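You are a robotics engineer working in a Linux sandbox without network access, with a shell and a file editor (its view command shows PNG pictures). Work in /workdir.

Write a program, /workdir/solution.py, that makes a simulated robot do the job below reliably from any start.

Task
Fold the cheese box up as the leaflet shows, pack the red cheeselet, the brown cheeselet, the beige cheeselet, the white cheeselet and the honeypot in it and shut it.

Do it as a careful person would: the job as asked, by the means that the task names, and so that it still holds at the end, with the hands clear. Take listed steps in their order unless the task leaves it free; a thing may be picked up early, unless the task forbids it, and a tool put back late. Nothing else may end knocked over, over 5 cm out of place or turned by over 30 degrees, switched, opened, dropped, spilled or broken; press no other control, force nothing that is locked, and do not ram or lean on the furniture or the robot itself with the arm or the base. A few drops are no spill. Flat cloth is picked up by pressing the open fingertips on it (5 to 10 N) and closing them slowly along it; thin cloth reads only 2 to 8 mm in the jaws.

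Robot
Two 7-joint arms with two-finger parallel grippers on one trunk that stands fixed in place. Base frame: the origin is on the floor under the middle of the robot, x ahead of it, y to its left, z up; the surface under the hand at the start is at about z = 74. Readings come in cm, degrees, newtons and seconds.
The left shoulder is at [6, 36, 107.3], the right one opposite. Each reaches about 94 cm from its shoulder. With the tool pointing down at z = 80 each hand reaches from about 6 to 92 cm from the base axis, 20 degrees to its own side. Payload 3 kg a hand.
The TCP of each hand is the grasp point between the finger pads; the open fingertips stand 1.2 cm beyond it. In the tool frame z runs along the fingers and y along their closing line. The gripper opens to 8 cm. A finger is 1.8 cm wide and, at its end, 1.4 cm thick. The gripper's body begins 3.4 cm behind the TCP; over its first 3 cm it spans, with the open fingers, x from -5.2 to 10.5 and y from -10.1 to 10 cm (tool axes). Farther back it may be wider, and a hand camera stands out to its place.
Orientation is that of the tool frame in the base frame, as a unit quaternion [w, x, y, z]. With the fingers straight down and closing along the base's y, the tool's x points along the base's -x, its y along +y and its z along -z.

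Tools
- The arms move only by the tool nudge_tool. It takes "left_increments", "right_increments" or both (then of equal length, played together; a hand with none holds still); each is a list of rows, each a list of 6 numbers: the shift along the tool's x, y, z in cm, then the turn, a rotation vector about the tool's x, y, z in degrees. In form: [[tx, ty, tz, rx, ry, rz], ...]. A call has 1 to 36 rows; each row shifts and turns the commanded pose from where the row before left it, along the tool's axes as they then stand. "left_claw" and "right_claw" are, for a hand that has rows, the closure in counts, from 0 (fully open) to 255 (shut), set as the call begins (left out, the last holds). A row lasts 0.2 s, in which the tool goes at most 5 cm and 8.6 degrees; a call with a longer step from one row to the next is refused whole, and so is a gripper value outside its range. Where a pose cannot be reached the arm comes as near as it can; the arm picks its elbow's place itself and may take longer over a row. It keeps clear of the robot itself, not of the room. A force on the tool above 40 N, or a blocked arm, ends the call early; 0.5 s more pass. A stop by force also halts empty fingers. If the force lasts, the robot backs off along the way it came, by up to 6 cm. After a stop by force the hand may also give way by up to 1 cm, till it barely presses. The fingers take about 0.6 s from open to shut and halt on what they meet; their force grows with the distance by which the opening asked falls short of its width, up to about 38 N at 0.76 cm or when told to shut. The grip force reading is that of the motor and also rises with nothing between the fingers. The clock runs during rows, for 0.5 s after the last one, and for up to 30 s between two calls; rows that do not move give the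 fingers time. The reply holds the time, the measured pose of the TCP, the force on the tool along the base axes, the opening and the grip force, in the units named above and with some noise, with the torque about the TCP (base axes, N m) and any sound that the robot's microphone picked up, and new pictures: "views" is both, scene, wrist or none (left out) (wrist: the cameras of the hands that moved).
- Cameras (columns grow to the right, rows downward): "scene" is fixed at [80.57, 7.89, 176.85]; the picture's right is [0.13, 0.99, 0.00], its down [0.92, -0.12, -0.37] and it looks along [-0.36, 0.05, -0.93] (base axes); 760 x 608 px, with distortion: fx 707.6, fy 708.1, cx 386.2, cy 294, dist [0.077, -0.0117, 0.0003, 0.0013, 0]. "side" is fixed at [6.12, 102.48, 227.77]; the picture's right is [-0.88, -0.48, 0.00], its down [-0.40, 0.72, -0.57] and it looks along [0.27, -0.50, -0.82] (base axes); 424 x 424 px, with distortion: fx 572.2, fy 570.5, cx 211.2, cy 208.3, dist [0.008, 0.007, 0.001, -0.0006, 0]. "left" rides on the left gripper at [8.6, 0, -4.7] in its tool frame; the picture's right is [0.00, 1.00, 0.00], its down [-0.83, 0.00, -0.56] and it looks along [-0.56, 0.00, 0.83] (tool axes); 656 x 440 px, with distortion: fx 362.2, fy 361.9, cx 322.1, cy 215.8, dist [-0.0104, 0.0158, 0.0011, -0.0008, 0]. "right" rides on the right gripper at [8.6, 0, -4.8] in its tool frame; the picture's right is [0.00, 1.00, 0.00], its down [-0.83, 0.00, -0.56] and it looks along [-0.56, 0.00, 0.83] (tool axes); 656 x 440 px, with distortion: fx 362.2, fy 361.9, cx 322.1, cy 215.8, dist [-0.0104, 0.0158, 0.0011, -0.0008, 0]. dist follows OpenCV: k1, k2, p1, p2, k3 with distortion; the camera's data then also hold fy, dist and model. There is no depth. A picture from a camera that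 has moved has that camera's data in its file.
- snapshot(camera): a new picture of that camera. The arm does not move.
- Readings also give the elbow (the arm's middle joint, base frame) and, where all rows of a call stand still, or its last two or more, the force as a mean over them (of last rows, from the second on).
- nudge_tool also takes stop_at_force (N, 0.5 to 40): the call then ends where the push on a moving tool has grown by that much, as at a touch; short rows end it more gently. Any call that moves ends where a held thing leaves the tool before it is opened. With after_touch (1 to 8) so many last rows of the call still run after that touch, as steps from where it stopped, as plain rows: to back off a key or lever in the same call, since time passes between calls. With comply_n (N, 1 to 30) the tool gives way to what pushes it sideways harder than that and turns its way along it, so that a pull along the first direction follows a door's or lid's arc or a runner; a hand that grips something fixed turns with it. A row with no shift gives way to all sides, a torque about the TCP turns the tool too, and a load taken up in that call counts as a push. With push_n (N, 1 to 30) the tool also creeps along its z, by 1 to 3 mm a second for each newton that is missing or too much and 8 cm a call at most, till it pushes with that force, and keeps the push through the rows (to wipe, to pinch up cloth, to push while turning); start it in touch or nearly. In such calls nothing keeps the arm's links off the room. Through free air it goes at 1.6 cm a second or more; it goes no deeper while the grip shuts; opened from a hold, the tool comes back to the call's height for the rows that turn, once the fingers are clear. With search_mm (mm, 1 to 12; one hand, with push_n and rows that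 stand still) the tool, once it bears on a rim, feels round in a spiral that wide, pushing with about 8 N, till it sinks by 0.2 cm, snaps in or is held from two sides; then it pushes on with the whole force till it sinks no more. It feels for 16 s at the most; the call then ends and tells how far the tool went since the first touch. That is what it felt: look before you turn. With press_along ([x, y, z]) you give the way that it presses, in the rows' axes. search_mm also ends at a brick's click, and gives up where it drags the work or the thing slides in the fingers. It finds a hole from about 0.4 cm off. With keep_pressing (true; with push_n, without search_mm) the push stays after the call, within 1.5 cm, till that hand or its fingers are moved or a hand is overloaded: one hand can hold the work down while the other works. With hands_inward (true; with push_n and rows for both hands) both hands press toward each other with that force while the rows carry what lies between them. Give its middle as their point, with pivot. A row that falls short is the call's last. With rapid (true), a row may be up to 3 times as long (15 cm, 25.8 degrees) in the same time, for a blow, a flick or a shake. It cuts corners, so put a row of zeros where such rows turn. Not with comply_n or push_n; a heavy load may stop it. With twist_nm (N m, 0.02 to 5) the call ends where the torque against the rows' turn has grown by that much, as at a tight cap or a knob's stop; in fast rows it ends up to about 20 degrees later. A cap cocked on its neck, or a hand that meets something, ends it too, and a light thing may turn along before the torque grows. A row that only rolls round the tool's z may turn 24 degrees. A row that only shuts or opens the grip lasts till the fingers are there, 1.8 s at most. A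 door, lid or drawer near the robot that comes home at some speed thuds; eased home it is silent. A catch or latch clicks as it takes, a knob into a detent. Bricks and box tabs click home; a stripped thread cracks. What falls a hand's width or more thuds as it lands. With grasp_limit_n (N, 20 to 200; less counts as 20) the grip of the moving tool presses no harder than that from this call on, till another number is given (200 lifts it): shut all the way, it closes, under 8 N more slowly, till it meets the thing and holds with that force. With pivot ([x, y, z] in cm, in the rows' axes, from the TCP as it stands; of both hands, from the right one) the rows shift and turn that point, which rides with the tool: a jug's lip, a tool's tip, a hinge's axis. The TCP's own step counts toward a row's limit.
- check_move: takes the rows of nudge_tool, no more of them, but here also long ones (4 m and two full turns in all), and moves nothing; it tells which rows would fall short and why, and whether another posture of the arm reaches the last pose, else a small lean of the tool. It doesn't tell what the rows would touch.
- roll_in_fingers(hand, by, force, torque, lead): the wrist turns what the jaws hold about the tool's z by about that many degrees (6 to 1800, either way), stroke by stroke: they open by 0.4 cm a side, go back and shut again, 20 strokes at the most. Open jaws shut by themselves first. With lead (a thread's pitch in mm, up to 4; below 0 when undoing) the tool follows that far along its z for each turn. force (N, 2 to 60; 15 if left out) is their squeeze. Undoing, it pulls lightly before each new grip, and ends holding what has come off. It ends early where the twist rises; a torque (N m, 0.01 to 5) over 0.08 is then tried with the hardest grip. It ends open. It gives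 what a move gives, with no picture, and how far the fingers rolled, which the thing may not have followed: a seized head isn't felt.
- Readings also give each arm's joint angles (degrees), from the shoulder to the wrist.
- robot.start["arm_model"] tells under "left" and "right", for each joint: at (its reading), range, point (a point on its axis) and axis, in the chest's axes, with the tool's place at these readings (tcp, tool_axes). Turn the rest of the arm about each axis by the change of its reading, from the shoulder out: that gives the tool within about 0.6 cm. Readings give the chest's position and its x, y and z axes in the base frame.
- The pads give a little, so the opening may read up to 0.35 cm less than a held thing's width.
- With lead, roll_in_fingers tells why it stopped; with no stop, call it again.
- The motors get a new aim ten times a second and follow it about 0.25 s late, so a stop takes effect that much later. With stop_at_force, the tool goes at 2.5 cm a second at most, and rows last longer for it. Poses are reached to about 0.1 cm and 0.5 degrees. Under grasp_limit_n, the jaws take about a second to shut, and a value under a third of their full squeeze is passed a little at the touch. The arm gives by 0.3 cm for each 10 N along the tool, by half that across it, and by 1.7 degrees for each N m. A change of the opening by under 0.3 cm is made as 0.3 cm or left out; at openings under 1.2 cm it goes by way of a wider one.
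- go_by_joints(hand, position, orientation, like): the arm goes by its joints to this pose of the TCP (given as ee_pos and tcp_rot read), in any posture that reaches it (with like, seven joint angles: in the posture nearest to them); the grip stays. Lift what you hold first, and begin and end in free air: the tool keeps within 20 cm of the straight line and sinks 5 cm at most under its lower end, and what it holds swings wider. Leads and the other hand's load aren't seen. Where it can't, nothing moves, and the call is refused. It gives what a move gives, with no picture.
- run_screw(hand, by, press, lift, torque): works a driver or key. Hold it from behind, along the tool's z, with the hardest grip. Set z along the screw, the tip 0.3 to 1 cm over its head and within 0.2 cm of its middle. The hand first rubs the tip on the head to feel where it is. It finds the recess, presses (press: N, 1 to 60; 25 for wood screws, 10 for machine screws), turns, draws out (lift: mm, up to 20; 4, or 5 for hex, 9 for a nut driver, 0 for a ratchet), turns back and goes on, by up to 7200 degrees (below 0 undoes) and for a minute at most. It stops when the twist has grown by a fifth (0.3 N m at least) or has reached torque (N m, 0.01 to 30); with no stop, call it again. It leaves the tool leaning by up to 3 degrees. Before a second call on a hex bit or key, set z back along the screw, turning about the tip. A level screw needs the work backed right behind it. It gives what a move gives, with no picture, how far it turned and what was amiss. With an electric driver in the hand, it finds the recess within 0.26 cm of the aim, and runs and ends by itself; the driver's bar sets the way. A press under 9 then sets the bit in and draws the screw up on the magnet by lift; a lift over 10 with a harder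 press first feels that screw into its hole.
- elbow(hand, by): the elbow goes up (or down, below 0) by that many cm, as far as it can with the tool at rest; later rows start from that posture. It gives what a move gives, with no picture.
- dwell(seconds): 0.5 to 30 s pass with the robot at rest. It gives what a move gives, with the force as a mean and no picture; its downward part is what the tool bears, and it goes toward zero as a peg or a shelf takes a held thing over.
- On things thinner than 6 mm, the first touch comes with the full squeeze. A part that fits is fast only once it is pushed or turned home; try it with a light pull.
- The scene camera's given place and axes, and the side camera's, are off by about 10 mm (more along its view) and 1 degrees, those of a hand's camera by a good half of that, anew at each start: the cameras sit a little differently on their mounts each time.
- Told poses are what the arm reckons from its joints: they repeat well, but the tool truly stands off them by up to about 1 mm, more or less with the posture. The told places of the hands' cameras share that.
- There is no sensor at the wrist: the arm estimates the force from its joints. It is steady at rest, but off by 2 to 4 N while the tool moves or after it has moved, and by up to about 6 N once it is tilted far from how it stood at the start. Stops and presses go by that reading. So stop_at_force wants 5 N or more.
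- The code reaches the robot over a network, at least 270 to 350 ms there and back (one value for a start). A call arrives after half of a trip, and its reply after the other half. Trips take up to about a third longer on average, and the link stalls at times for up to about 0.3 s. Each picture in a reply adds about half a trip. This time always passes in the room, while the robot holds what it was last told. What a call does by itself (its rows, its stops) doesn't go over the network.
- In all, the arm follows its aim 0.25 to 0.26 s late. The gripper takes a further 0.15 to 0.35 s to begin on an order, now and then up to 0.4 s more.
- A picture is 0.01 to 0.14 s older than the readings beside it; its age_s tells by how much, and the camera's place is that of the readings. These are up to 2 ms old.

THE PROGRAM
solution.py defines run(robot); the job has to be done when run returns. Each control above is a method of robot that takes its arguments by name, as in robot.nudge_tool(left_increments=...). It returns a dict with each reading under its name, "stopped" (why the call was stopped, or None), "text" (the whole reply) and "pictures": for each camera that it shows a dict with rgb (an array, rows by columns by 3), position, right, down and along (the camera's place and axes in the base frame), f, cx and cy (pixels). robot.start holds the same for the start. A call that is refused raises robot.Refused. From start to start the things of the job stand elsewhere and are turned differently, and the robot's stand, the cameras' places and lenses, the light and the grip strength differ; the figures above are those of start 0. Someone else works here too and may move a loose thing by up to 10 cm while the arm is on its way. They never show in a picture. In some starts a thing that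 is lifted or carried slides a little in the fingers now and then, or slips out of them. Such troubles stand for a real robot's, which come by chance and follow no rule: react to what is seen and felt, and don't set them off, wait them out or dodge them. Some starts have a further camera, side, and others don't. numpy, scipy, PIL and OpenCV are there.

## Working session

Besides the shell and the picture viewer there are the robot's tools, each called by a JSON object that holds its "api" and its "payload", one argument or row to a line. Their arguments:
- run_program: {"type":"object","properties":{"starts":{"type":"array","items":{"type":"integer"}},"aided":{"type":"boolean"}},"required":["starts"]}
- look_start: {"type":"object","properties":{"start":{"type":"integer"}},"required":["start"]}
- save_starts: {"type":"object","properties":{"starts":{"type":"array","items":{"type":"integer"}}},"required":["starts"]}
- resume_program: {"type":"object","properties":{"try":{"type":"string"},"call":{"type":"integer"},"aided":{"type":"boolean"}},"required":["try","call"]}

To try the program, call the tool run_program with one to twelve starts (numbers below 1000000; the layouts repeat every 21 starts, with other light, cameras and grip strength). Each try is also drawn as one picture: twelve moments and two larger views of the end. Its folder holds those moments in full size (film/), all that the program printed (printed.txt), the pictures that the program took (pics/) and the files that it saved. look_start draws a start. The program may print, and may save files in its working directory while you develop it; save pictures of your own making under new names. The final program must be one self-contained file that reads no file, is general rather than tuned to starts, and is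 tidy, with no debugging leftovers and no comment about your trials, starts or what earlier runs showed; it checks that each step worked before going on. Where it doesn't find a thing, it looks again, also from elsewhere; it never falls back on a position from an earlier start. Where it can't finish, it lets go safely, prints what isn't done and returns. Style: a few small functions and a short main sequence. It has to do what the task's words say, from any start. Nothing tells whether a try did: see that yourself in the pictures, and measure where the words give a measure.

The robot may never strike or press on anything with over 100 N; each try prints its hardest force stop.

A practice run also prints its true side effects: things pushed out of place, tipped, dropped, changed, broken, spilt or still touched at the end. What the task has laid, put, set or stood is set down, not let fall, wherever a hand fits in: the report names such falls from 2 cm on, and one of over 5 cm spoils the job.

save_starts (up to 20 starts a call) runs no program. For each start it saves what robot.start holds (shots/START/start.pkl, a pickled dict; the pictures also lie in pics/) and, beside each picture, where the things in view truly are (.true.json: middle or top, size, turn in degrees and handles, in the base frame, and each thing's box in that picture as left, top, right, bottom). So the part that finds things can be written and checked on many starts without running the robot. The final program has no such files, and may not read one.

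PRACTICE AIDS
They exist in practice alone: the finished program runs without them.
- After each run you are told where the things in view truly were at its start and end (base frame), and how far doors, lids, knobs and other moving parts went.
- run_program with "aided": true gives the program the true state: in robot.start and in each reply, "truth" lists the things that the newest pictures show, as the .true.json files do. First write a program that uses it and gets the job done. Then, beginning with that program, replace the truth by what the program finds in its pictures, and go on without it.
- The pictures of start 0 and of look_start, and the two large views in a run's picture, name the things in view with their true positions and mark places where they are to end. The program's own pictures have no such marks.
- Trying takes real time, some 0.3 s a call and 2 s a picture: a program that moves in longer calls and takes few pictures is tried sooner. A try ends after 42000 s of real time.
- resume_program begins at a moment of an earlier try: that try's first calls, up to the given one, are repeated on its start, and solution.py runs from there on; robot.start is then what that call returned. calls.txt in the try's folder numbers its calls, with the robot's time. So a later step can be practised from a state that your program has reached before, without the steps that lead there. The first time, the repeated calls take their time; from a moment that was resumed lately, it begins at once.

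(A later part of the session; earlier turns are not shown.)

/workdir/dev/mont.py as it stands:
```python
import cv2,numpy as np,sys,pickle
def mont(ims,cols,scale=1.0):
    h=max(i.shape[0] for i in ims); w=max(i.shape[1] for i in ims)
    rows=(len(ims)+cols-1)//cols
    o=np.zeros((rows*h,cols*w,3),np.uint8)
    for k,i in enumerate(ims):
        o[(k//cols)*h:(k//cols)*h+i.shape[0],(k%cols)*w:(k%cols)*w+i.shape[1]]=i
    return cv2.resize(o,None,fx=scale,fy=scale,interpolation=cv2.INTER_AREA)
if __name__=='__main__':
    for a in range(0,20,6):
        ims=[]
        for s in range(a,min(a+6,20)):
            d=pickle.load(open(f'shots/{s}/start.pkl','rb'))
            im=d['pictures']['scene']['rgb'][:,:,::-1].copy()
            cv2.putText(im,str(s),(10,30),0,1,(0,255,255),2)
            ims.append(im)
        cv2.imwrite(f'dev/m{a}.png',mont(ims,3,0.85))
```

View /workdir/dev/m0.png

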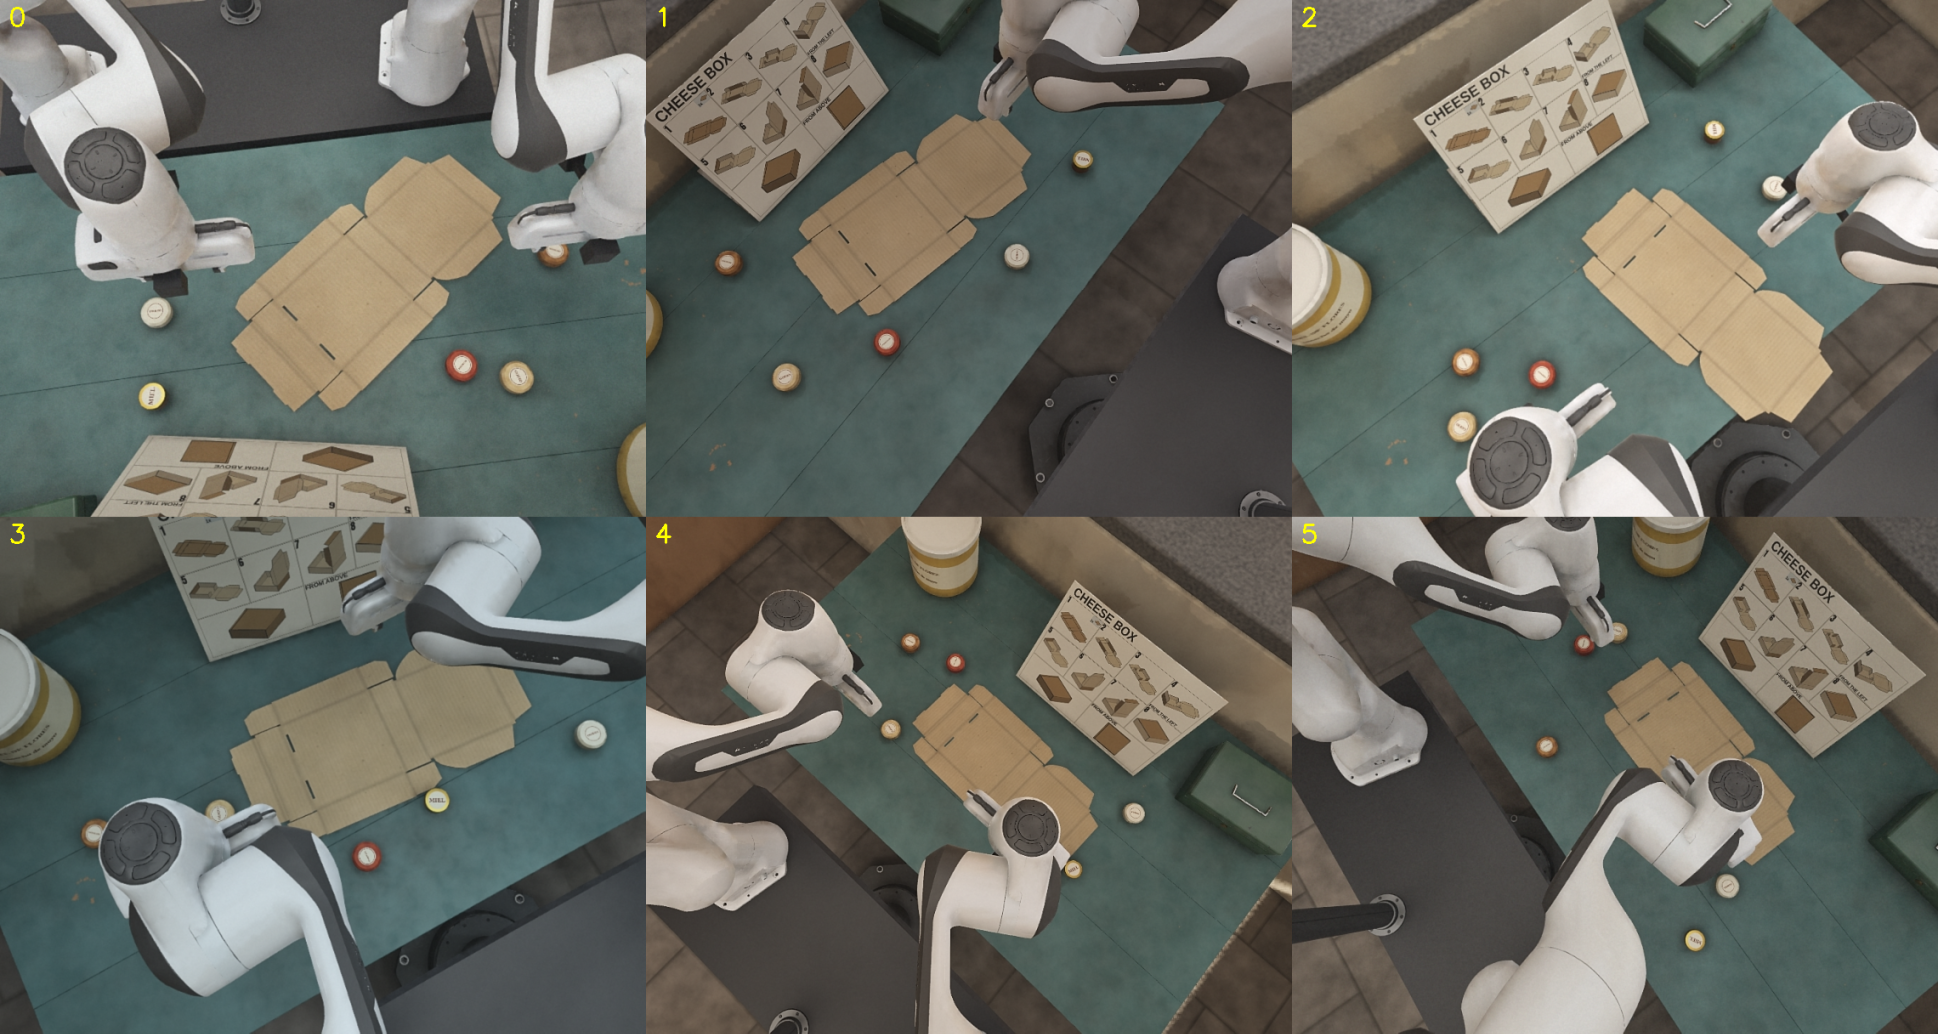

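View /workdir/dev/m6.png

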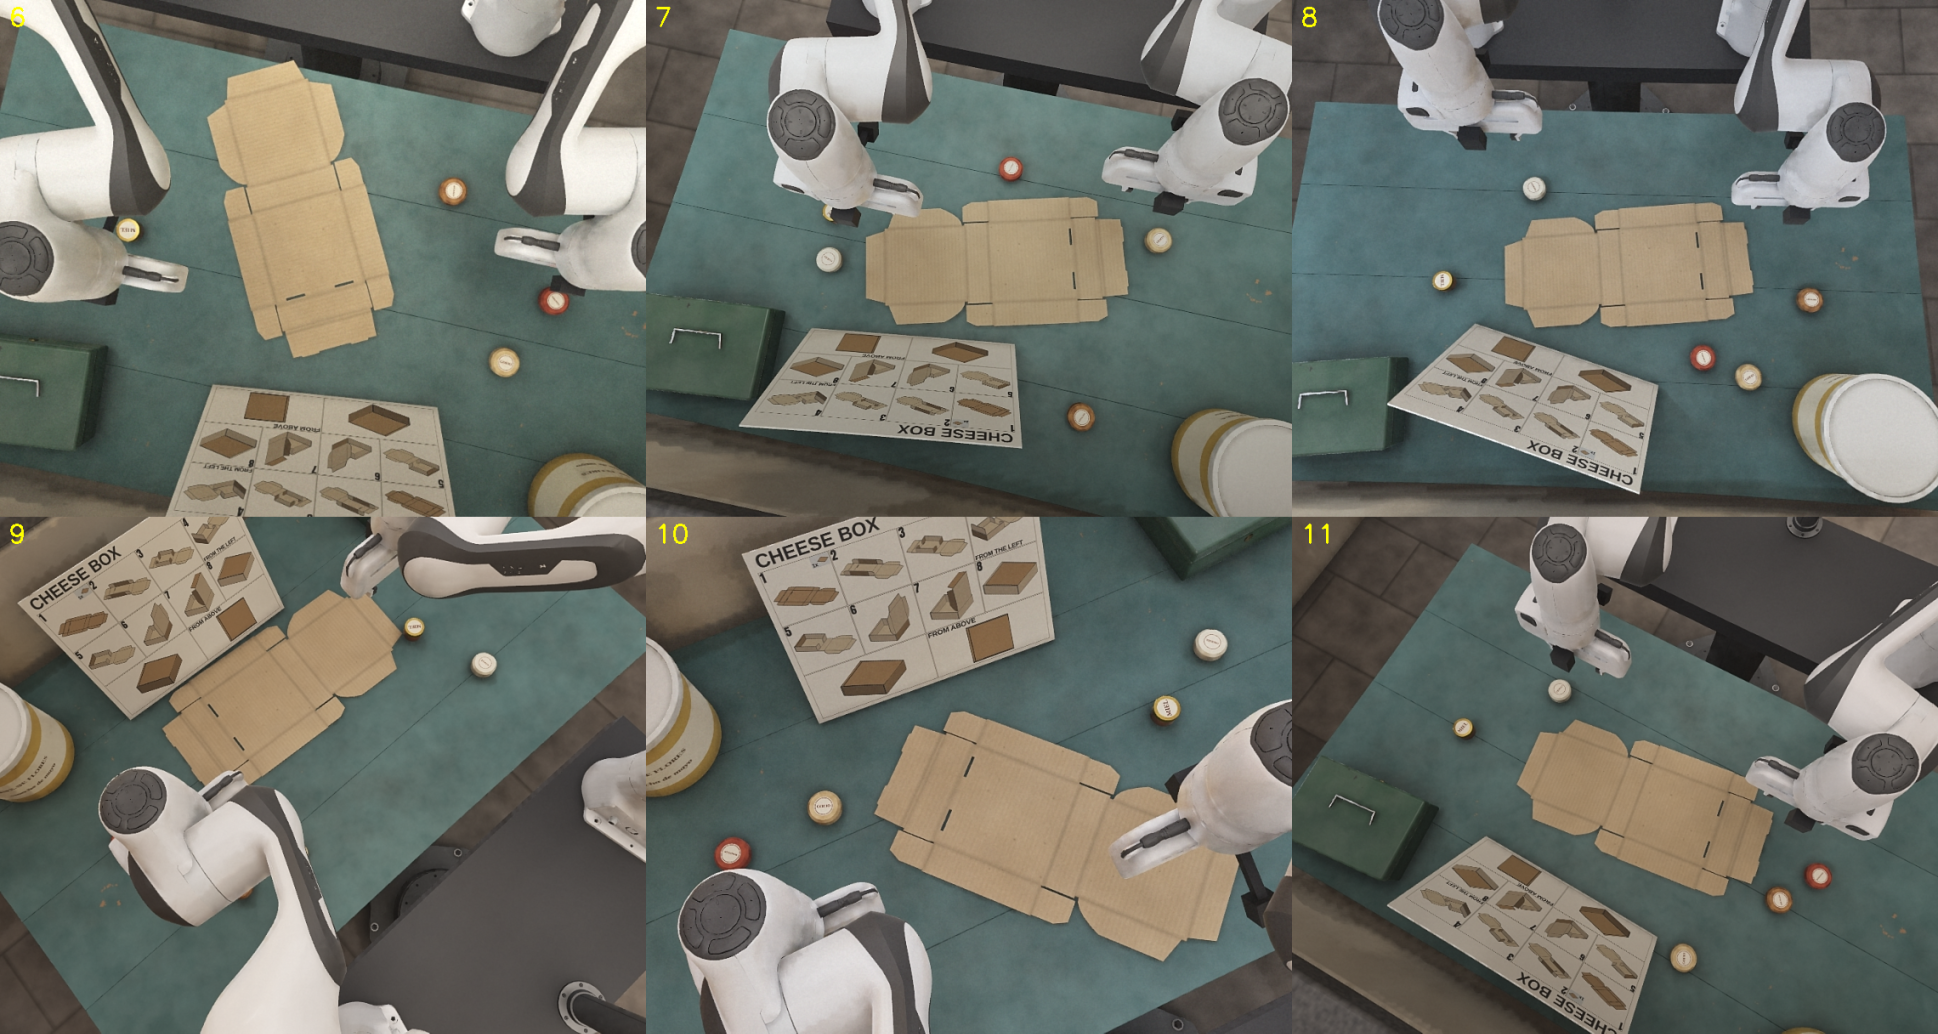

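View /workdir/dev/m12.png

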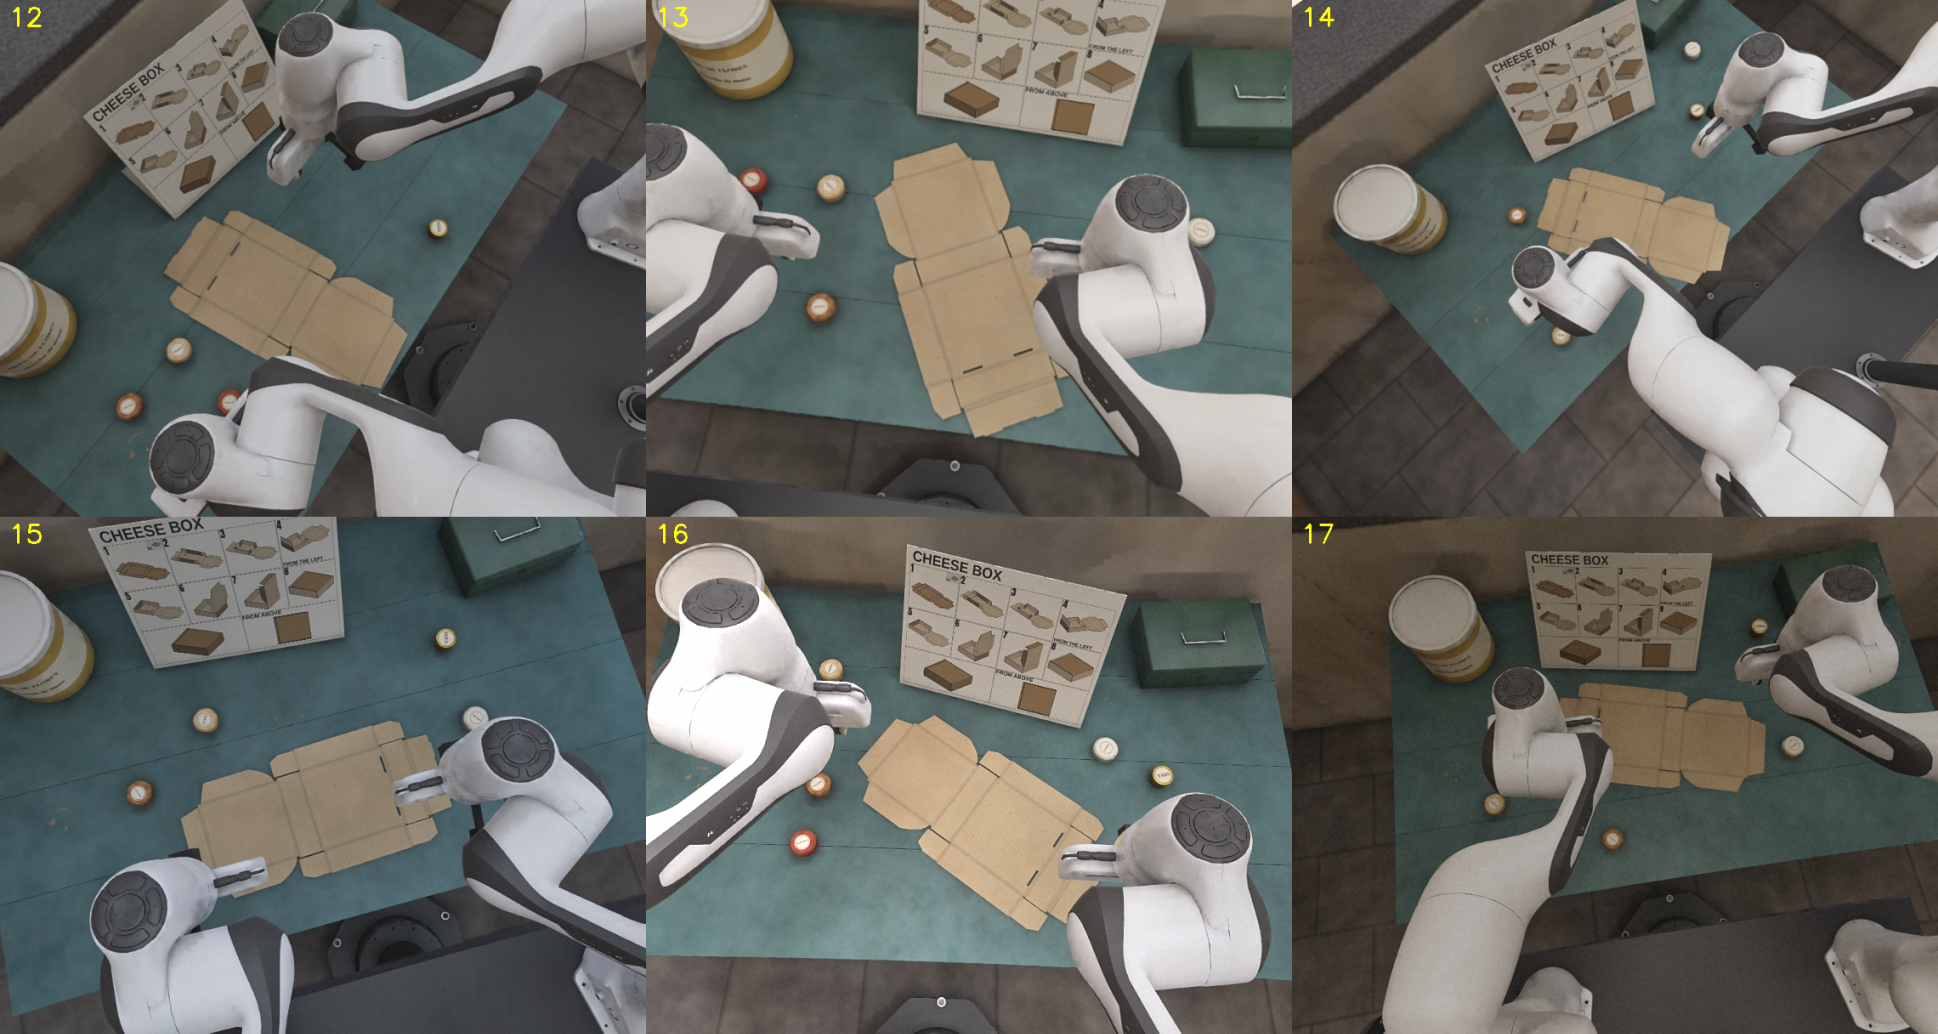

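```bash
cd /workdir; python3 - <<'E'
import json,pickle,glob
import numpy as np
# all parts in the box frame
P={}
for s in range(20):
    T={}
    for f in glob.glob(f'/workdir/shots/{s}/pics/*.true.json'):
        for t in json.load(open(f))['things']: T[t['name']]=t
    b=T['cheese box']; c=np.array(b['centre']); a=np.radians(b['yaw'])
    R=np.array([[np.cos(a),-np.sin(a),0],[np.sin(a),np.cos(a),0],[0,0,1]])
    for n,t in T.items():
        if 'axis' in t:
            P.setdefault(n,[]).append(np.r_[(np.array(t['centre'])-c)@R,(np.array(t['pivot'])-c)@R,np.array(t['axis'])@R,((np.array(t['handles'][0])-c)@R if 'handles' in t else [0,0,0]),t['shut_open']])
        elif 'inside' in n: P.setdefault(n,[]).append(np.r_[(np.array(t['top'])-c)@R])
        elif 'cheese' not in n and 'honey' not in n: print(s,t)
np.set_printoptions(precision=2,suppress=True,linewidth=200)
for n,v in P.items(): print(n,len(v),np.mean(v,0))
E
```

```text
3 {'name': 'box leaflet', 'centre': [91.8, 4.4, 87.3], 'size': [42.0, 19.3, 26.5], 'yaw': -100.0, 'tilt': 0, 'foot_top_z': [74.0, 100.5], 'box': [-18, 311, 254, 446]}
6 {'name': 'green cash chest', 'centre': [92.0, -36.0, 78.3], 'size': [24.2, 17.2, 8.6], 'yaw': -85.0, 'tilt': 0, 'foot_top_z': [74.0, 82.6]}
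18 {'name': 'box leaflet', 'centre': [91.4, -8.1, 87.3], 'size': [42.0, 19.3, 26.5], 'yaw': -90.0, 'tilt': 0, 'foot_top_z': [74.0, 100.5], 'box': [-18, 304, 161, 446]}
cheese box inside 20 [-0.01  0.15  0.2 ]
cheese box right lid wing 13 [10.13 23.03  0.    8.24 22.71  0.   -0.   -1.    0.   11.51 24.16  0.   90.    0.  ]
cheese box right back ear 13 [11.11 11.52  0.   11.19  8.78  0.    1.   -0.    0.   10.7  13.64  0.   90.    0.  ]
cheese box left front ear 10 [-11.14 -11.72   0.   -11.2   -8.8    0.    -1.     0.     0.   -10.16 -14.     0.    90.     0.  ]
cheese box inner wall 12 [ -0.02 -17.18   0.    -0.04 -14.75   0.    -1.     0.     0.    -0.03 -18.79   0.    90.     0.  ]
cheese box wall top 13 [ -0.02 -14.44   0.    -0.03 -14.06   0.    -1.     0.     0.     0.     0.     0.    90.     0.  ]
cheese box lid 15 [ 0.05 22.73  0.    0.03 14.06  0.    1.   -0.    0.    0.    0.    0.   90.    0.  ]
cheese box front wall 14 [ -0.   -11.65   0.    -0.02  -9.18   0.    -1.     0.     0.     0.     0.     0.    90.     0.  ]
cheese box lid flap 13 [ 0.05 33.36  0.    0.05 31.37  0.    1.   -0.    0.    0.05 34.65  0.   90.    0.  ]
cheese box back wall 13 [ 0.02 11.62  0.    0.01  9.14  0.    1.   -0.    0.    0.    0.    0.   90.    0.  ]
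cheese box left lid wing 14 [-10.09  23.07   0.    -8.16  22.75   0.     0.     1.     0.   -11.47  24.18   0.    90.     0.  ]
cheese box left back ear 9 [-11.07  11.62   0.   -11.15   8.85   0.     1.    -0.     0.   -10.07  13.69   0.    90.     0.  ]
cheese box right side 14 [11.12 -0.    0.    8.63 -0.01  0.   -0.   -1.    0.    0.    0.    0.   90.    0.  ]
cheese box left side 9 [-11.11   0.01   0.    -8.66   0.02   0.     0.     1.     0.     0.     0.     0.    90.     0.  ]
cheese box right front ear 14 [ 11.08 -11.75   0.    11.17  -8.82   0.    -1.     0.     0.    10.66 -14.01   0.    90.     0.  ]
```

```bash
cd /workdir; cat > solution.py <<'E'
import numpy as np, cv2, pickle
from scipy.spatial.transform import Rotation as Rot
def q2R(q): return Rot.from_quat([q[1],q[2],q[3],q[0]]).as_matrix()
class B:
    def __init__(s,robot):
        s.r=robot; s.last=robot.start
    def pose(s,h): return np.array(s.last[h+'_ee_pos']),q2R(s.last[h+'_tcp_rot'])
    def go(s,h,p,R,**kw):
        p0,R0=s.pose(h); rv=Rot.from_matrix(R0.T@R).as_rotvec()
        n=int(max(np.linalg.norm(p-p0)/3,np.degrees(np.linalg.norm(rv))/7))+1
        rows=[]
        for i in range(n):
            Ri=R0@Rot.from_rotvec(rv*i/n).as_matrix()
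            rows.append(list(Ri.T@(p-p0)/n)+list(np.degrees(rv/n)))
        s.last=s.r.nudge_tool(**{h+'_increments':[[float(v) for v in r] for r in rows]},**kw)
        print(s.last['text'])
        return s.last
D=np.diag([-1.,1,-1])
def run(robot):
    b=B(robot)
    R=Rot.from_euler('y',-30,degrees=True).as_matrix()@D
    b.go('left',np.array([50,45,110.]),D)
    b.go('right',np.array([72,-8,100.]),R,views='wrist')
    for y,z in [(2,99),(-8,99),(-18,99),(2,91),(-8,91),(-18,91)]:
        b.go('right',np.array([80 if z>95 else 77,y,z-3.]),R,views='wrist')
    b.go('right',np.array([60,-8,110.]),D)
    R=Rot.from_euler('y',25,degrees=True).as_matrix()@D
    b.go('right',np.array([50,10,110.]),R,views='wrist')
E
```

```text
(no output)
```

{"api": "run_program", "payload": {
  "starts": [18],
  "aided": true
}}

```text
start 18: the program ran to its end; ended at 21 s after 10 calls; force stops 0; side effects: none; picture: runs/002_start18/film.png
truly, at the start (base frame, cm): cheese box middle [50.7, 10.7, 74.1], turned 126.0 degrees; red cheeselet middle [82.5, 25.5, 75.2], turned 151.0 degrees; cheese box inside top [50.6, 10.6, 74.3], turned 126.0 degrees; brown cheeselet middle [62.9, 37.0, 75.2], turned 38.0 degrees; beige cheeselet middle [71.3, 28.0, 75.2], turned 90.0 degrees; white cheeselet middle [58.2, -26.5, 75.2], turned 92.0 degrees; honeypot middle [69.4, -23.4, 75.5], turned -74.0 degrees; cheese box right front ear middle [53.7, 26.6, 74.1], turned to -0.0 degrees (shut 90.0, open 0.0); cheese box inner wall middle [64.6, 20.8, 74.1], turned to 0.0 degrees (shut 90.0, open 0.0); cheese box left back ear middle [47.9, -5.1, 74.1], turned to 0.0 degrees (shut 90.0, open 0.0); cheese box wall top middle [62.4, 19.2, 74.1], turned to -0.0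 degrees (shut 90.0, open 0.0); cheese box front wall middle [60.1, 17.5, 74.1], turned to -0.0 degrees (shut 90.0, open 0.0); cheese box right side middle [44.2, 19.7, 74.1], turned to 0.0 degrees (shut 90.0, open 0.0); cheese box left side middle [57.2, 1.7, 74.1], turned to -0.0 degrees (shut 90.0, open 0.0); cheese box left lid wing middle [38.0, -11.1, 74.1], turned to 0.0 degrees (shut 90.0, open 0.0); box leaflet middle [91.4, -8.1, 87.3], turned -90.0 degrees
truly, at the end (base frame, cm): cheese box middle [50.7, 10.7, 74.1], turned 126.0 degrees; red cheeselet middle [82.5, 25.5, 75.2], turned 151.0 degrees; cheese box inside top [50.6, 10.6, 74.3], turned 126.0 degrees; brown cheeselet middle [62.9, 37.0, 75.2], turned 38.0 degrees; beige cheeselet middle [71.3, 28.0, 75.2], turned 90.0 degrees; white cheeselet middle [58.2, -26.5, 75.2], turned 92.0 degrees; honeypot middle [69.4, -23.4, 75.5], turned -74.0 degrees; cheese box back wall middle [41.3, 3.8, 74.1], turned to -0.0 degrees (shut 90.0, open 0.0); cheese box left side middle [57.2, 1.7, 74.1], turned to -0.0 degrees (shut 90.0, open 0.0); cheese box right side middle [44.2, 19.7, 74.1], turned to 0.0 degrees (shut 90.0, open 0.0); cheese box front wall middle [60.1, 17.5, 74.1], turned to -0.0 degrees (shut 90.0, open 0.0); cheese box left back ear middle [47.9, -5.1, 74.1], turned to 0.0 degrees (shut 90.0, open 0.0); cheese box right back ear middle [34.8, 12.8, 74.1], turned to 0.0 degrees (shut 90.0, open 0.0); cheese box wall top middle [62.4, 19.2, 74.1], turned to -0.0 degrees (shut 90.0, open 0.0); cheese box left front ear middle [66.7, 8.6, 74.1], turned to -0.0 degrees (shut 90.0, open 0.0); cheese box right front ear middle [53.7, 26.6, 74.1], turned to -0.0 degrees (shut 90.0, open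 0.0)
truly, parts that move: cheese box right front ear turns from 90 (shut) to 0 (open) degrees: -0 at the start, -0 to -0 on the way, -0 at the end; cheese box inner wall turns from 90 (shut) to 0 (open) degrees: 0 at the start, 0 to 0 on the way, 0 at the end; cheese box left back ear turns from 90 (shut) to 0 (open) degrees: 0 at the start, 0 to 0 on the way, 0 at the end; cheese box wall top turns from 90 (shut) to 0 (open) degrees: -0 at the start, -0 to -0 on the way, -0 at the end; cheese box front wall turns from 90 (shut) to 0 (open) degrees: -0 at the start, -0 to -0 on the way, -0 at the end; cheese box right side turns from 90 (shut) to 0 (open) degrees: 0 at the start, 0 to 0 on the way, 0 at the end; cheese box left side turns from 90 (shut) to 0 (open) degrees: -0 at the start, -0 to -0 on the way, -0 at the end; cheese box left lid wing turns from 90 (shut) to 0 (open) degrees: 0 at the start, 0 to 0 on the way, 0 at the end
-24.89, 125.31]
right joints allow a turn about the tool's z of: [120.0, -270.0]
chest position: [0.01, 0.0, 107.3]
chest axes: [[1.0, 0.0, 0.0], [0.0, 1.0, -0.0002], [0.0, 0.0002, 1.0]]
time: 15.9
left_ee_pos: [49.99, 44.99, 109.92]
left_tcp_rot: [-0.001, 0.002, 1.0, -0.001]
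left_ft_force: [0.2, 0.5, -0.1]
left_moment: [0.18, 0.04, -0.11]
left_finger_gap: 7.99
left_grasp_force: 0.1
left_joint angles: [-4.6, -18.4, -6.4, 134.0, -2.2, 64.4, -10.0]
left_elbow: [3.81, 36.71, 139.9]
right_ee_pos: [76.99, -18.14, 87.92]
right_tcp_rot: [0.259, 0.002, 0.966, -0.001]
right_ft_force: [0.1, 0.6, 0.0]
right_moment: [-0.12, 0.12, -0.31]
right_finger_gap: 7.99
right_grasp_force: 0.0
right_joint angles: [15.8, 37.5, -3.6, 104.1, -26.8, 10.4, 39.0]
right_elbow: [30.89, -29.49, 127.4]
right joints allow a turn about the tool's z of: [140.0, -270.0]
chest position: [0.01, -0.01, 107.3]
chest axes: [[1.0, -0.0002, 0.0], [0.0002, 1.0, -0.0001], [0.0, 0.0001, 1.0]]
time: 18.9
left_ee_pos: [49.99, 45.0, 109.92]
left_tcp_rot: [-0.001, 0.001, 1.0, -0.001]
left_ft_force: [1.1, 0.7, 0.5]
left_moment: [0.17, 0.05, -0.03]
left_finger_gap: 7.99
left_grasp_force: 0.0
left_joint angles: [-4.6, -18.4, -6.4, 134.0, -2.2, 64.4, -10.0]
left_elbow: [3.81, 36.71, 139.9]
right_ee_pos: [60.09, -8.03, 110.07]
right_tcp_rot: [-0.002, -0.001, 1.0, 0.0]
right_ft_force: [-0.8, 1.3, -0.5]
right_moment: [-0.15, 0.07, -0.21]
right_finger_gap: 7.99
right_grasp_force: 0.1
right_joint angles: [14.1, 9.8, 14.3, 101.8, -2.5, 68.9, 29.0]
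right_elbow: [18.41, -30.8, 137.09]
right joints allow a turn about the tool's z of: [90.0, -240.0]
chest position: [0.03, -0.03, 107.3]
chest axes: [[1.0, 0.0, -0.0002], [0.0, 1.0, 0.0001], [0.0002, -0.0001, 1.0]]
time: 21.1
left_ee_pos: [49.96, 45.0, 109.94]
left_tcp_rot: [-0.001, 0.001, 1.0, -0.001]
left_ft_force: [0.5, -0.9, 0.6]
left_moment: [0.25, 0.05, -0.06]
left_finger_gap: 7.99
left_grasp_force: 0.0
left_joint angles: [-4.6, -18.4, -6.4, 134.0, -2.2, 64.4, -10.0]
left_elbow: [3.69, 36.71, 139.9]
right_ee_pos: [49.98, 10.01, 110.06]
right_tcp_rot: [-0.215, 0.003, 0.977, 0.001]
right_ft_force: [0.3, 0.9, -1.3]
right_moment: [0.09, 0.08, 0.06]
right_finger_gap: 7.99
right_grasp_force: 0.1
right_joint angles: [25.5, 29.8, 21.5, 73.3, 7.1, 96.1, 45.9]
right_elbow: [24.89, -23.6, 130.9]
right joints allow a turn about the tool's z of: [80.0, -280.0]
chest position: [-0.0, -0.04, 107.3]
chest axes: [[1.0, 0.0001, 0.0001], [-0.0001, 1.0, 0.0002], [-0.0001, -0.0002, 1.0]]
```

```bash
cd /workdir; ls -R runs/002_start18; cat runs/002_start18/calls.txt; python3 - <<'E'
import sys; sys.path.insert(0,'dev')
from mont import *
import glob
f=sorted(glob.glob('runs/002_start18/pics/*right.png'))
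print(f)
cv2.imwrite('dev/a.png',mont([cv2.imread(x) for x in f],3))
E
```

```text
runs/002_start18:
calls.txt
film
film.png
pics
printed.txt
solution.py

runs/002_start18/film:
00_0s.png
01_0s.png
02_6s.png
03_6s.png
04_6s.png
05_12s.png
06_12s.png
07_19s.png
08_19s.png
09_19s.png
10_21s.png
11_21s.png

runs/002_start18/pics:
000_left.json
000_left.png
000_right.json
000_right.png
000_scene.json
000_scene.png
000_side.json
000_side.png
002_right.json
002_right.png
003_right.json
003_right.png
005_right.json
005_right.png
006_right.json
006_right.png
007_right.json
007_right.png
009_right.json
009_right.png
010_right.json
010_right.png
013_right.json
013_right.png
1 1.8 s nudge_tool
2 4.0 s nudge_tool
3 6.1 s nudge_tool
4 7.8 s nudge_tool
5 9.6 s nudge_tool
6 12.2 s nudge_tool
7 13.9 s nudge_tool
8 15.9 s nudge_tool
9 18.9 s nudge_tool
10 21.1 s nudge_tool
['runs/002_start18/pics/000_right.png', 'runs/002_start18/pics/002_right.png', 'runs/002_start18/pics/003_right.png', 'runs/002_start18/pics/005_right.png', 'runs/002_start18/pics/006_right.png', 'runs/002_start18/pics/007_right.png', 'runs/002_start18/pics/009_right.png', 'runs/002_start18/pics/010_right.png', 'runs/002_start18/pics/013_right.png']
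```

View /workdir/dev/a.png

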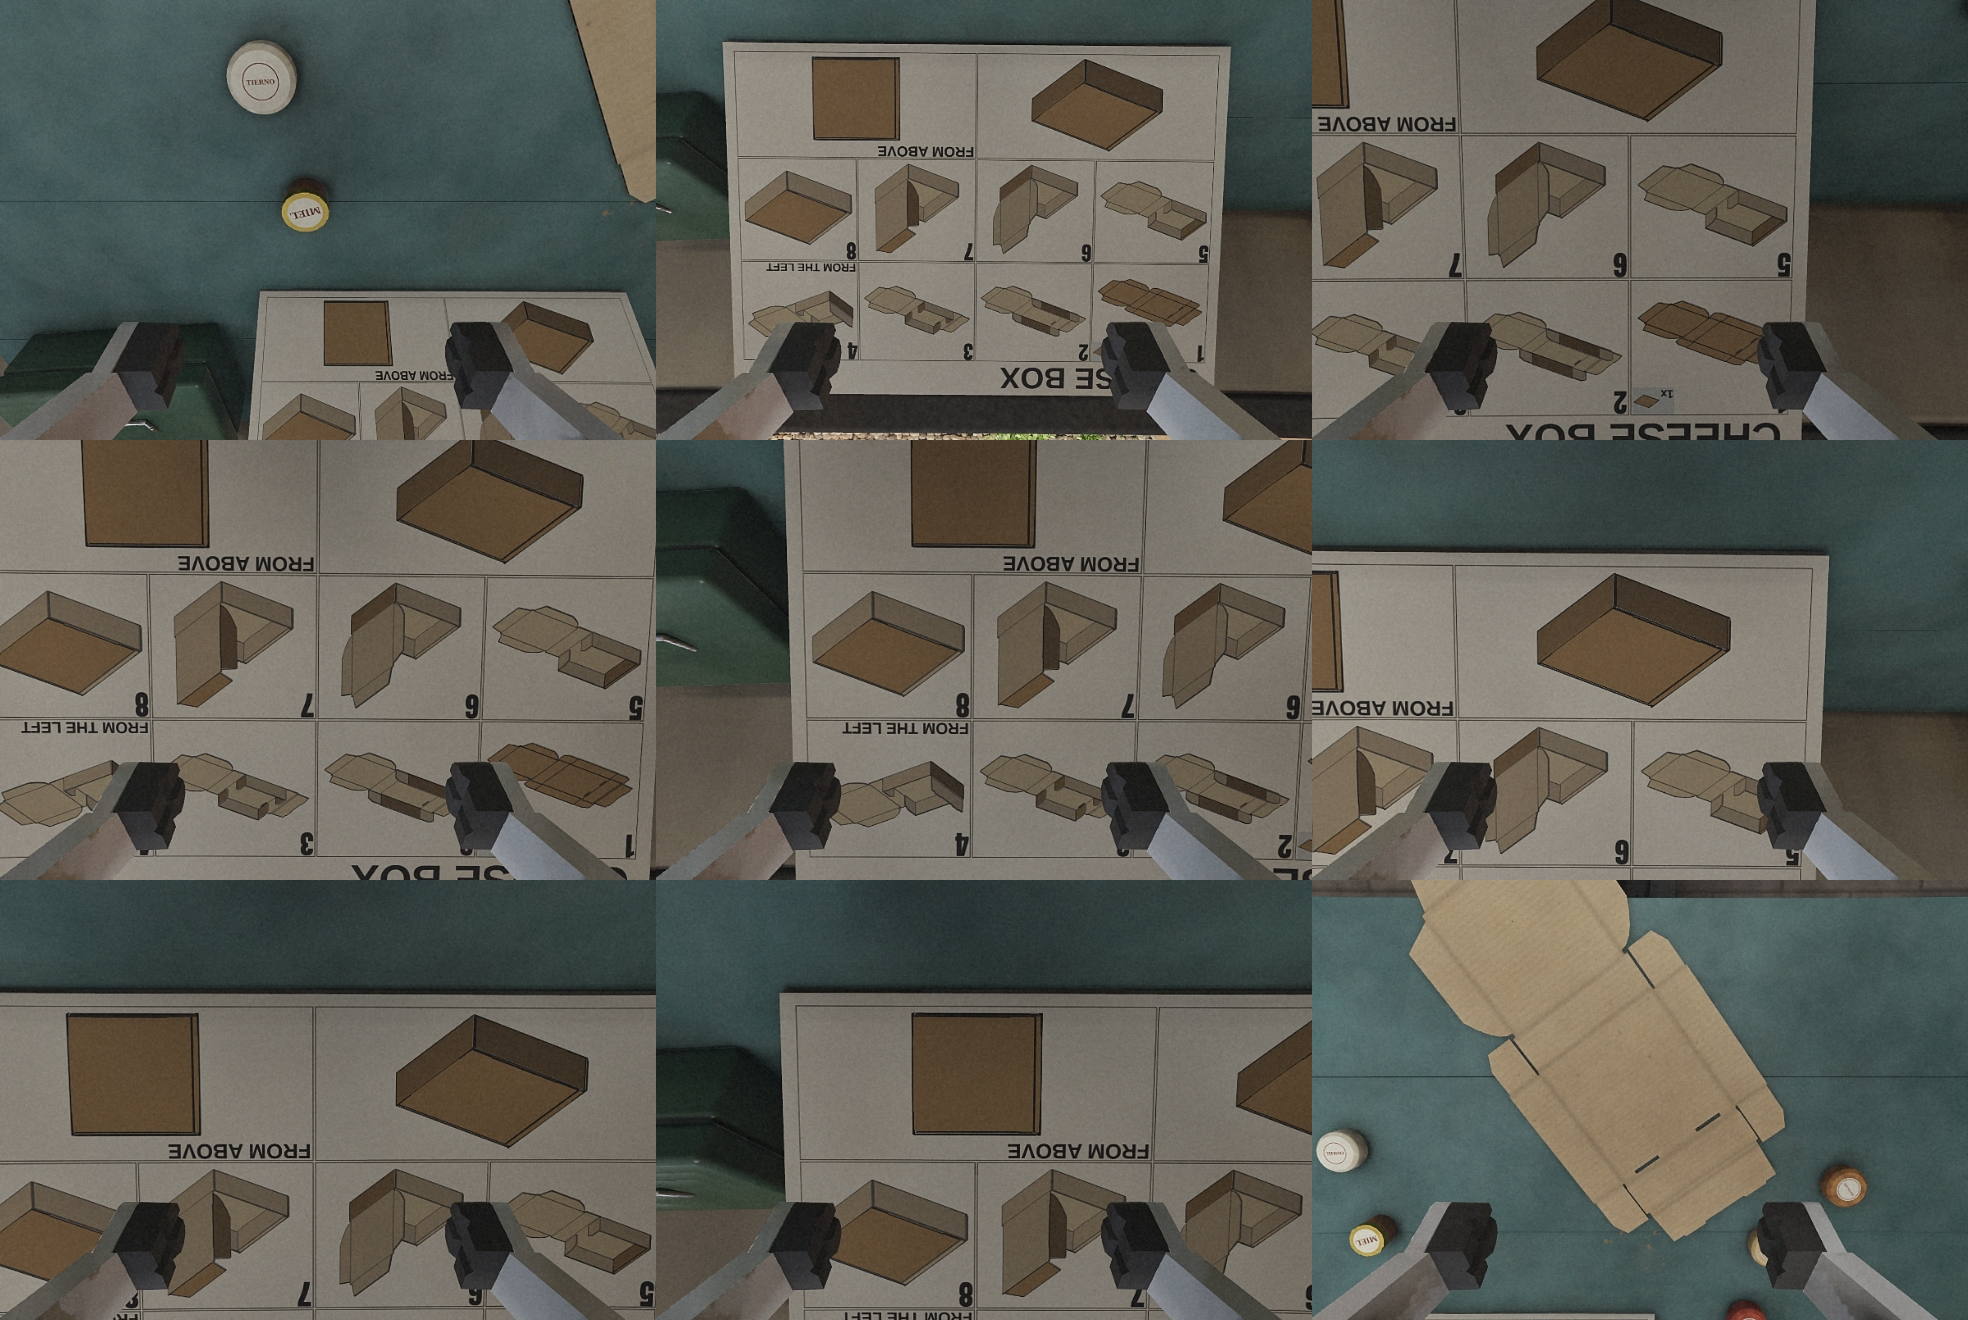

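```bash
cd /workdir; python3 - <<'E'
s=open('solution.py').read()
s=s[:s.index('def run')].replace("        print(s.last['text'])\n","")
s+='''
def run(robot):
    b=B(robot)
    R=Rot.from_euler('y',-25,degrees=True).as_matrix()@D
    b.go('left',np.array([50,55,110.]),D)
    b.go('right',np.array([72,-8,100.]),R)
    for x,z in [(89,99.5),(85.5,93)]:
      for y in ([4,-8,-20] if z>95 else [-18,0]):
        b.go('right',np.array([x,y,z]),R,views='wrist')
    b.go('right',np.array([60,-8,110.]),D)
    a=np.radians(126); Rb=Rot.from_euler('z',126,degrees=True).as_matrix()
    R=Rot.from_euler('y',34,degrees=True).as_matrix()@D
    for u,v,h in [(0,8,48),(0,-12,24),(0,8,24),(0,27,24),(6,-13,15),(-6,-13,15),(7,13,15),(7,29,15)]:
        c=np.array([50.7,10.7,74.3])+Rb@[u,v,h]
        Rr=Rot.from_euler('z',36,degrees=True).as_matrix()@R
        b.go('right',c-Rr@[8.6,0,-4.8],Rr,views='wrist')
'''
open('solution.py','w').write(s)
E
```

```text
(no output)
```

{"api": "run_program", "payload": {
  "starts": [18]
}}

```text
start 18: the program ran to its end; ended at 36 s after 16 calls; force stops 0; side effects: none; picture: runs/003_start18/film.png
truly, at the start (base frame, cm): cheese box middle [50.7, 10.7, 74.1], turned 126.0 degrees; red cheeselet middle [82.5, 25.5, 75.2], turned 151.0 degrees; cheese box inside top [50.6, 10.6, 74.3], turned 126.0 degrees; brown cheeselet middle [62.9, 37.0, 75.2], turned 38.0 degrees; beige cheeselet middle [71.3, 28.0, 75.2], turned 90.0 degrees; white cheeselet middle [58.2, -26.5, 75.2], turned 92.0 degrees; honeypot middle [69.4, -23.4, 75.5], turned -74.0 degrees; cheese box right front ear middle [53.7, 26.6, 74.1], turned to -0.0 degrees (shut 90.0, open 0.0); cheese box inner wall middle [64.6, 20.8, 74.1],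 turned to 0.0 degrees (shut 90.0, open 0.0); cheese box left back ear middle [47.9, -5.1, 74.1], turned to 0.0 degrees (shut 90.0, open 0.0); cheese box wall top middle [62.4, 19.2, 74.1], turned to -0.0 degrees (shut 90.0, open 0.0); cheese box front wall middle [60.1, 17.5, 74.1], turned to -0.0 degrees (shut 90.0, open 0.0); cheese box right side middle [44.2, 19.7, 74.1], turned to 0.0 degrees (shut 90.0, open 0.0); cheese box left side middle [57.2, 1.7, 74.1], turned to -0.0 degrees (shut 90.0, open 0.0); cheese box left lid wing middle [38.0, -11.1, 74.1], turned to 0.0 degrees (shut 90.0, open 0.0); box leaflet middle [91.4, -8.1, 87.3], turned -90.0 degrees
truly, at the end (base frame, cm): cheese box middle [50.7, 10.7, 74.1], turned 126.0 degrees; red cheeselet middle [82.5, 25.5, 75.2], turned 151.0 degrees; cheese box inside top [50.6, 10.6, 74.3], turned 126.0 degrees; brown cheeselet middle [62.9, 37.0, 75.2], turned 38.0 degrees; beige cheeselet middle [71.3, 28.0, 75.2], turned 90.0 degrees; white cheeselet middle [58.2, -26.5, 75.2], turned 92.0 degrees; honeypot middle [69.4, -23.4, 75.5], turned -74.0 degrees; cheese box right lid wing middle [26.1, 5.3, 74.1], turned to 0.0 degrees (shut 90.0, open 0.0); cheese box lid middle [32.3, -2.7, 74.1], turned to -0.0 degrees (shut 90.0, open 0.0); cheese box lid flap middle [23.7, -9.0, 74.1], turned to -0.0 degrees (shut 90.0, open 0.0); cheese box right back ear middle [34.8, 12.8, 74.1], turned to 0.0 degrees (shut 90.0, open 0.0); cheese box back wall middle [41.3, 3.8, 74.1], turned to -0.0 degrees (shut 90.0, open 0.0); cheese box left lid wing middle [38.0, -11.1, 74.1], turned to 0.0 degrees (shut 90.0, open 0.0); cheese box left back ear middle [47.9, -5.1, 74.1], turned to 0.0 degrees (shut 90.0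, open 0.0); cheese box right side middle [44.2, 19.7, 74.1], turned to 0.0 degrees (shut 90.0, open 0.0); cheese box left side middle [57.2, 1.7, 74.1], turned to -0.0 degrees (shut 90.0, open 0.0)
truly, parts that move: cheese box right front ear turns from 90 (shut) to 0 (open) degrees: -0 at the start, -0 to -0 on the way, -0 at the end; cheese box inner wall turns from 90 (shut) to 0 (open) degrees: 0 at the start, 0 to 0 on the way, 0 at the end; cheese box left back ear turns from 90 (shut) to 0 (open) degrees: 0 at the start, 0 to 0 on the way, 0 at the end; cheese box wall top turns from 90 (shut) to 0 (open) degrees: -0 at the start, -0 to -0 on the way, -0 at the end; cheese box front wall turns from 90 (shut) to 0 (open) degrees: -0 at the start, -0 to -0 on the way, -0 at the end; cheese box right side turns from 90 (shut) to 0 (open) degrees: 0 at the start, 0 to 0 on the way, 0 at the end; cheese box left side turns from 90 (shut) to 0 (open) degrees: -0 at the start, -0 to -0 on the way, -0 at the end; cheese box left lid wing turns from 90 (shut) to 0 (open) degrees: 0 at the start, 0 to 0 on the way, 0 at the end
```

```bash
cd /workdir; python3 - <<'E'
import sys; sys.path.insert(0,'dev')
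from mont import *
import glob
f=sorted(glob.glob('runs/003_start18/pics/*right.png'))[1:]
print(f)
cv2.imwrite('dev/a.png',mont([cv2.convertScaleAbs(cv2.imread(x)[::-1,::-1].copy(),alpha=1.6) for x in f[:5]],3))
cv2.imwrite('dev/b.png',mont([cv2.imread(x) for x in f[5:]],3))
E
```

```text
['runs/003_start18/pics/003_right.png', 'runs/003_start18/pics/005_right.png', 'runs/003_start18/pics/006_right.png', 'runs/003_start18/pics/007_right.png', 'runs/003_start18/pics/009_right.png', 'runs/003_start18/pics/012_right.png', 'runs/003_start18/pics/013_right.png', 'runs/003_start18/pics/014_right.png', 'runs/003_start18/pics/016_right.png', 'runs/003_start18/pics/017_right.png', 'runs/003_start18/pics/019_right.png', 'runs/003_start18/pics/020_right.png', 'runs/003_start18/pics/021_right.png']
```

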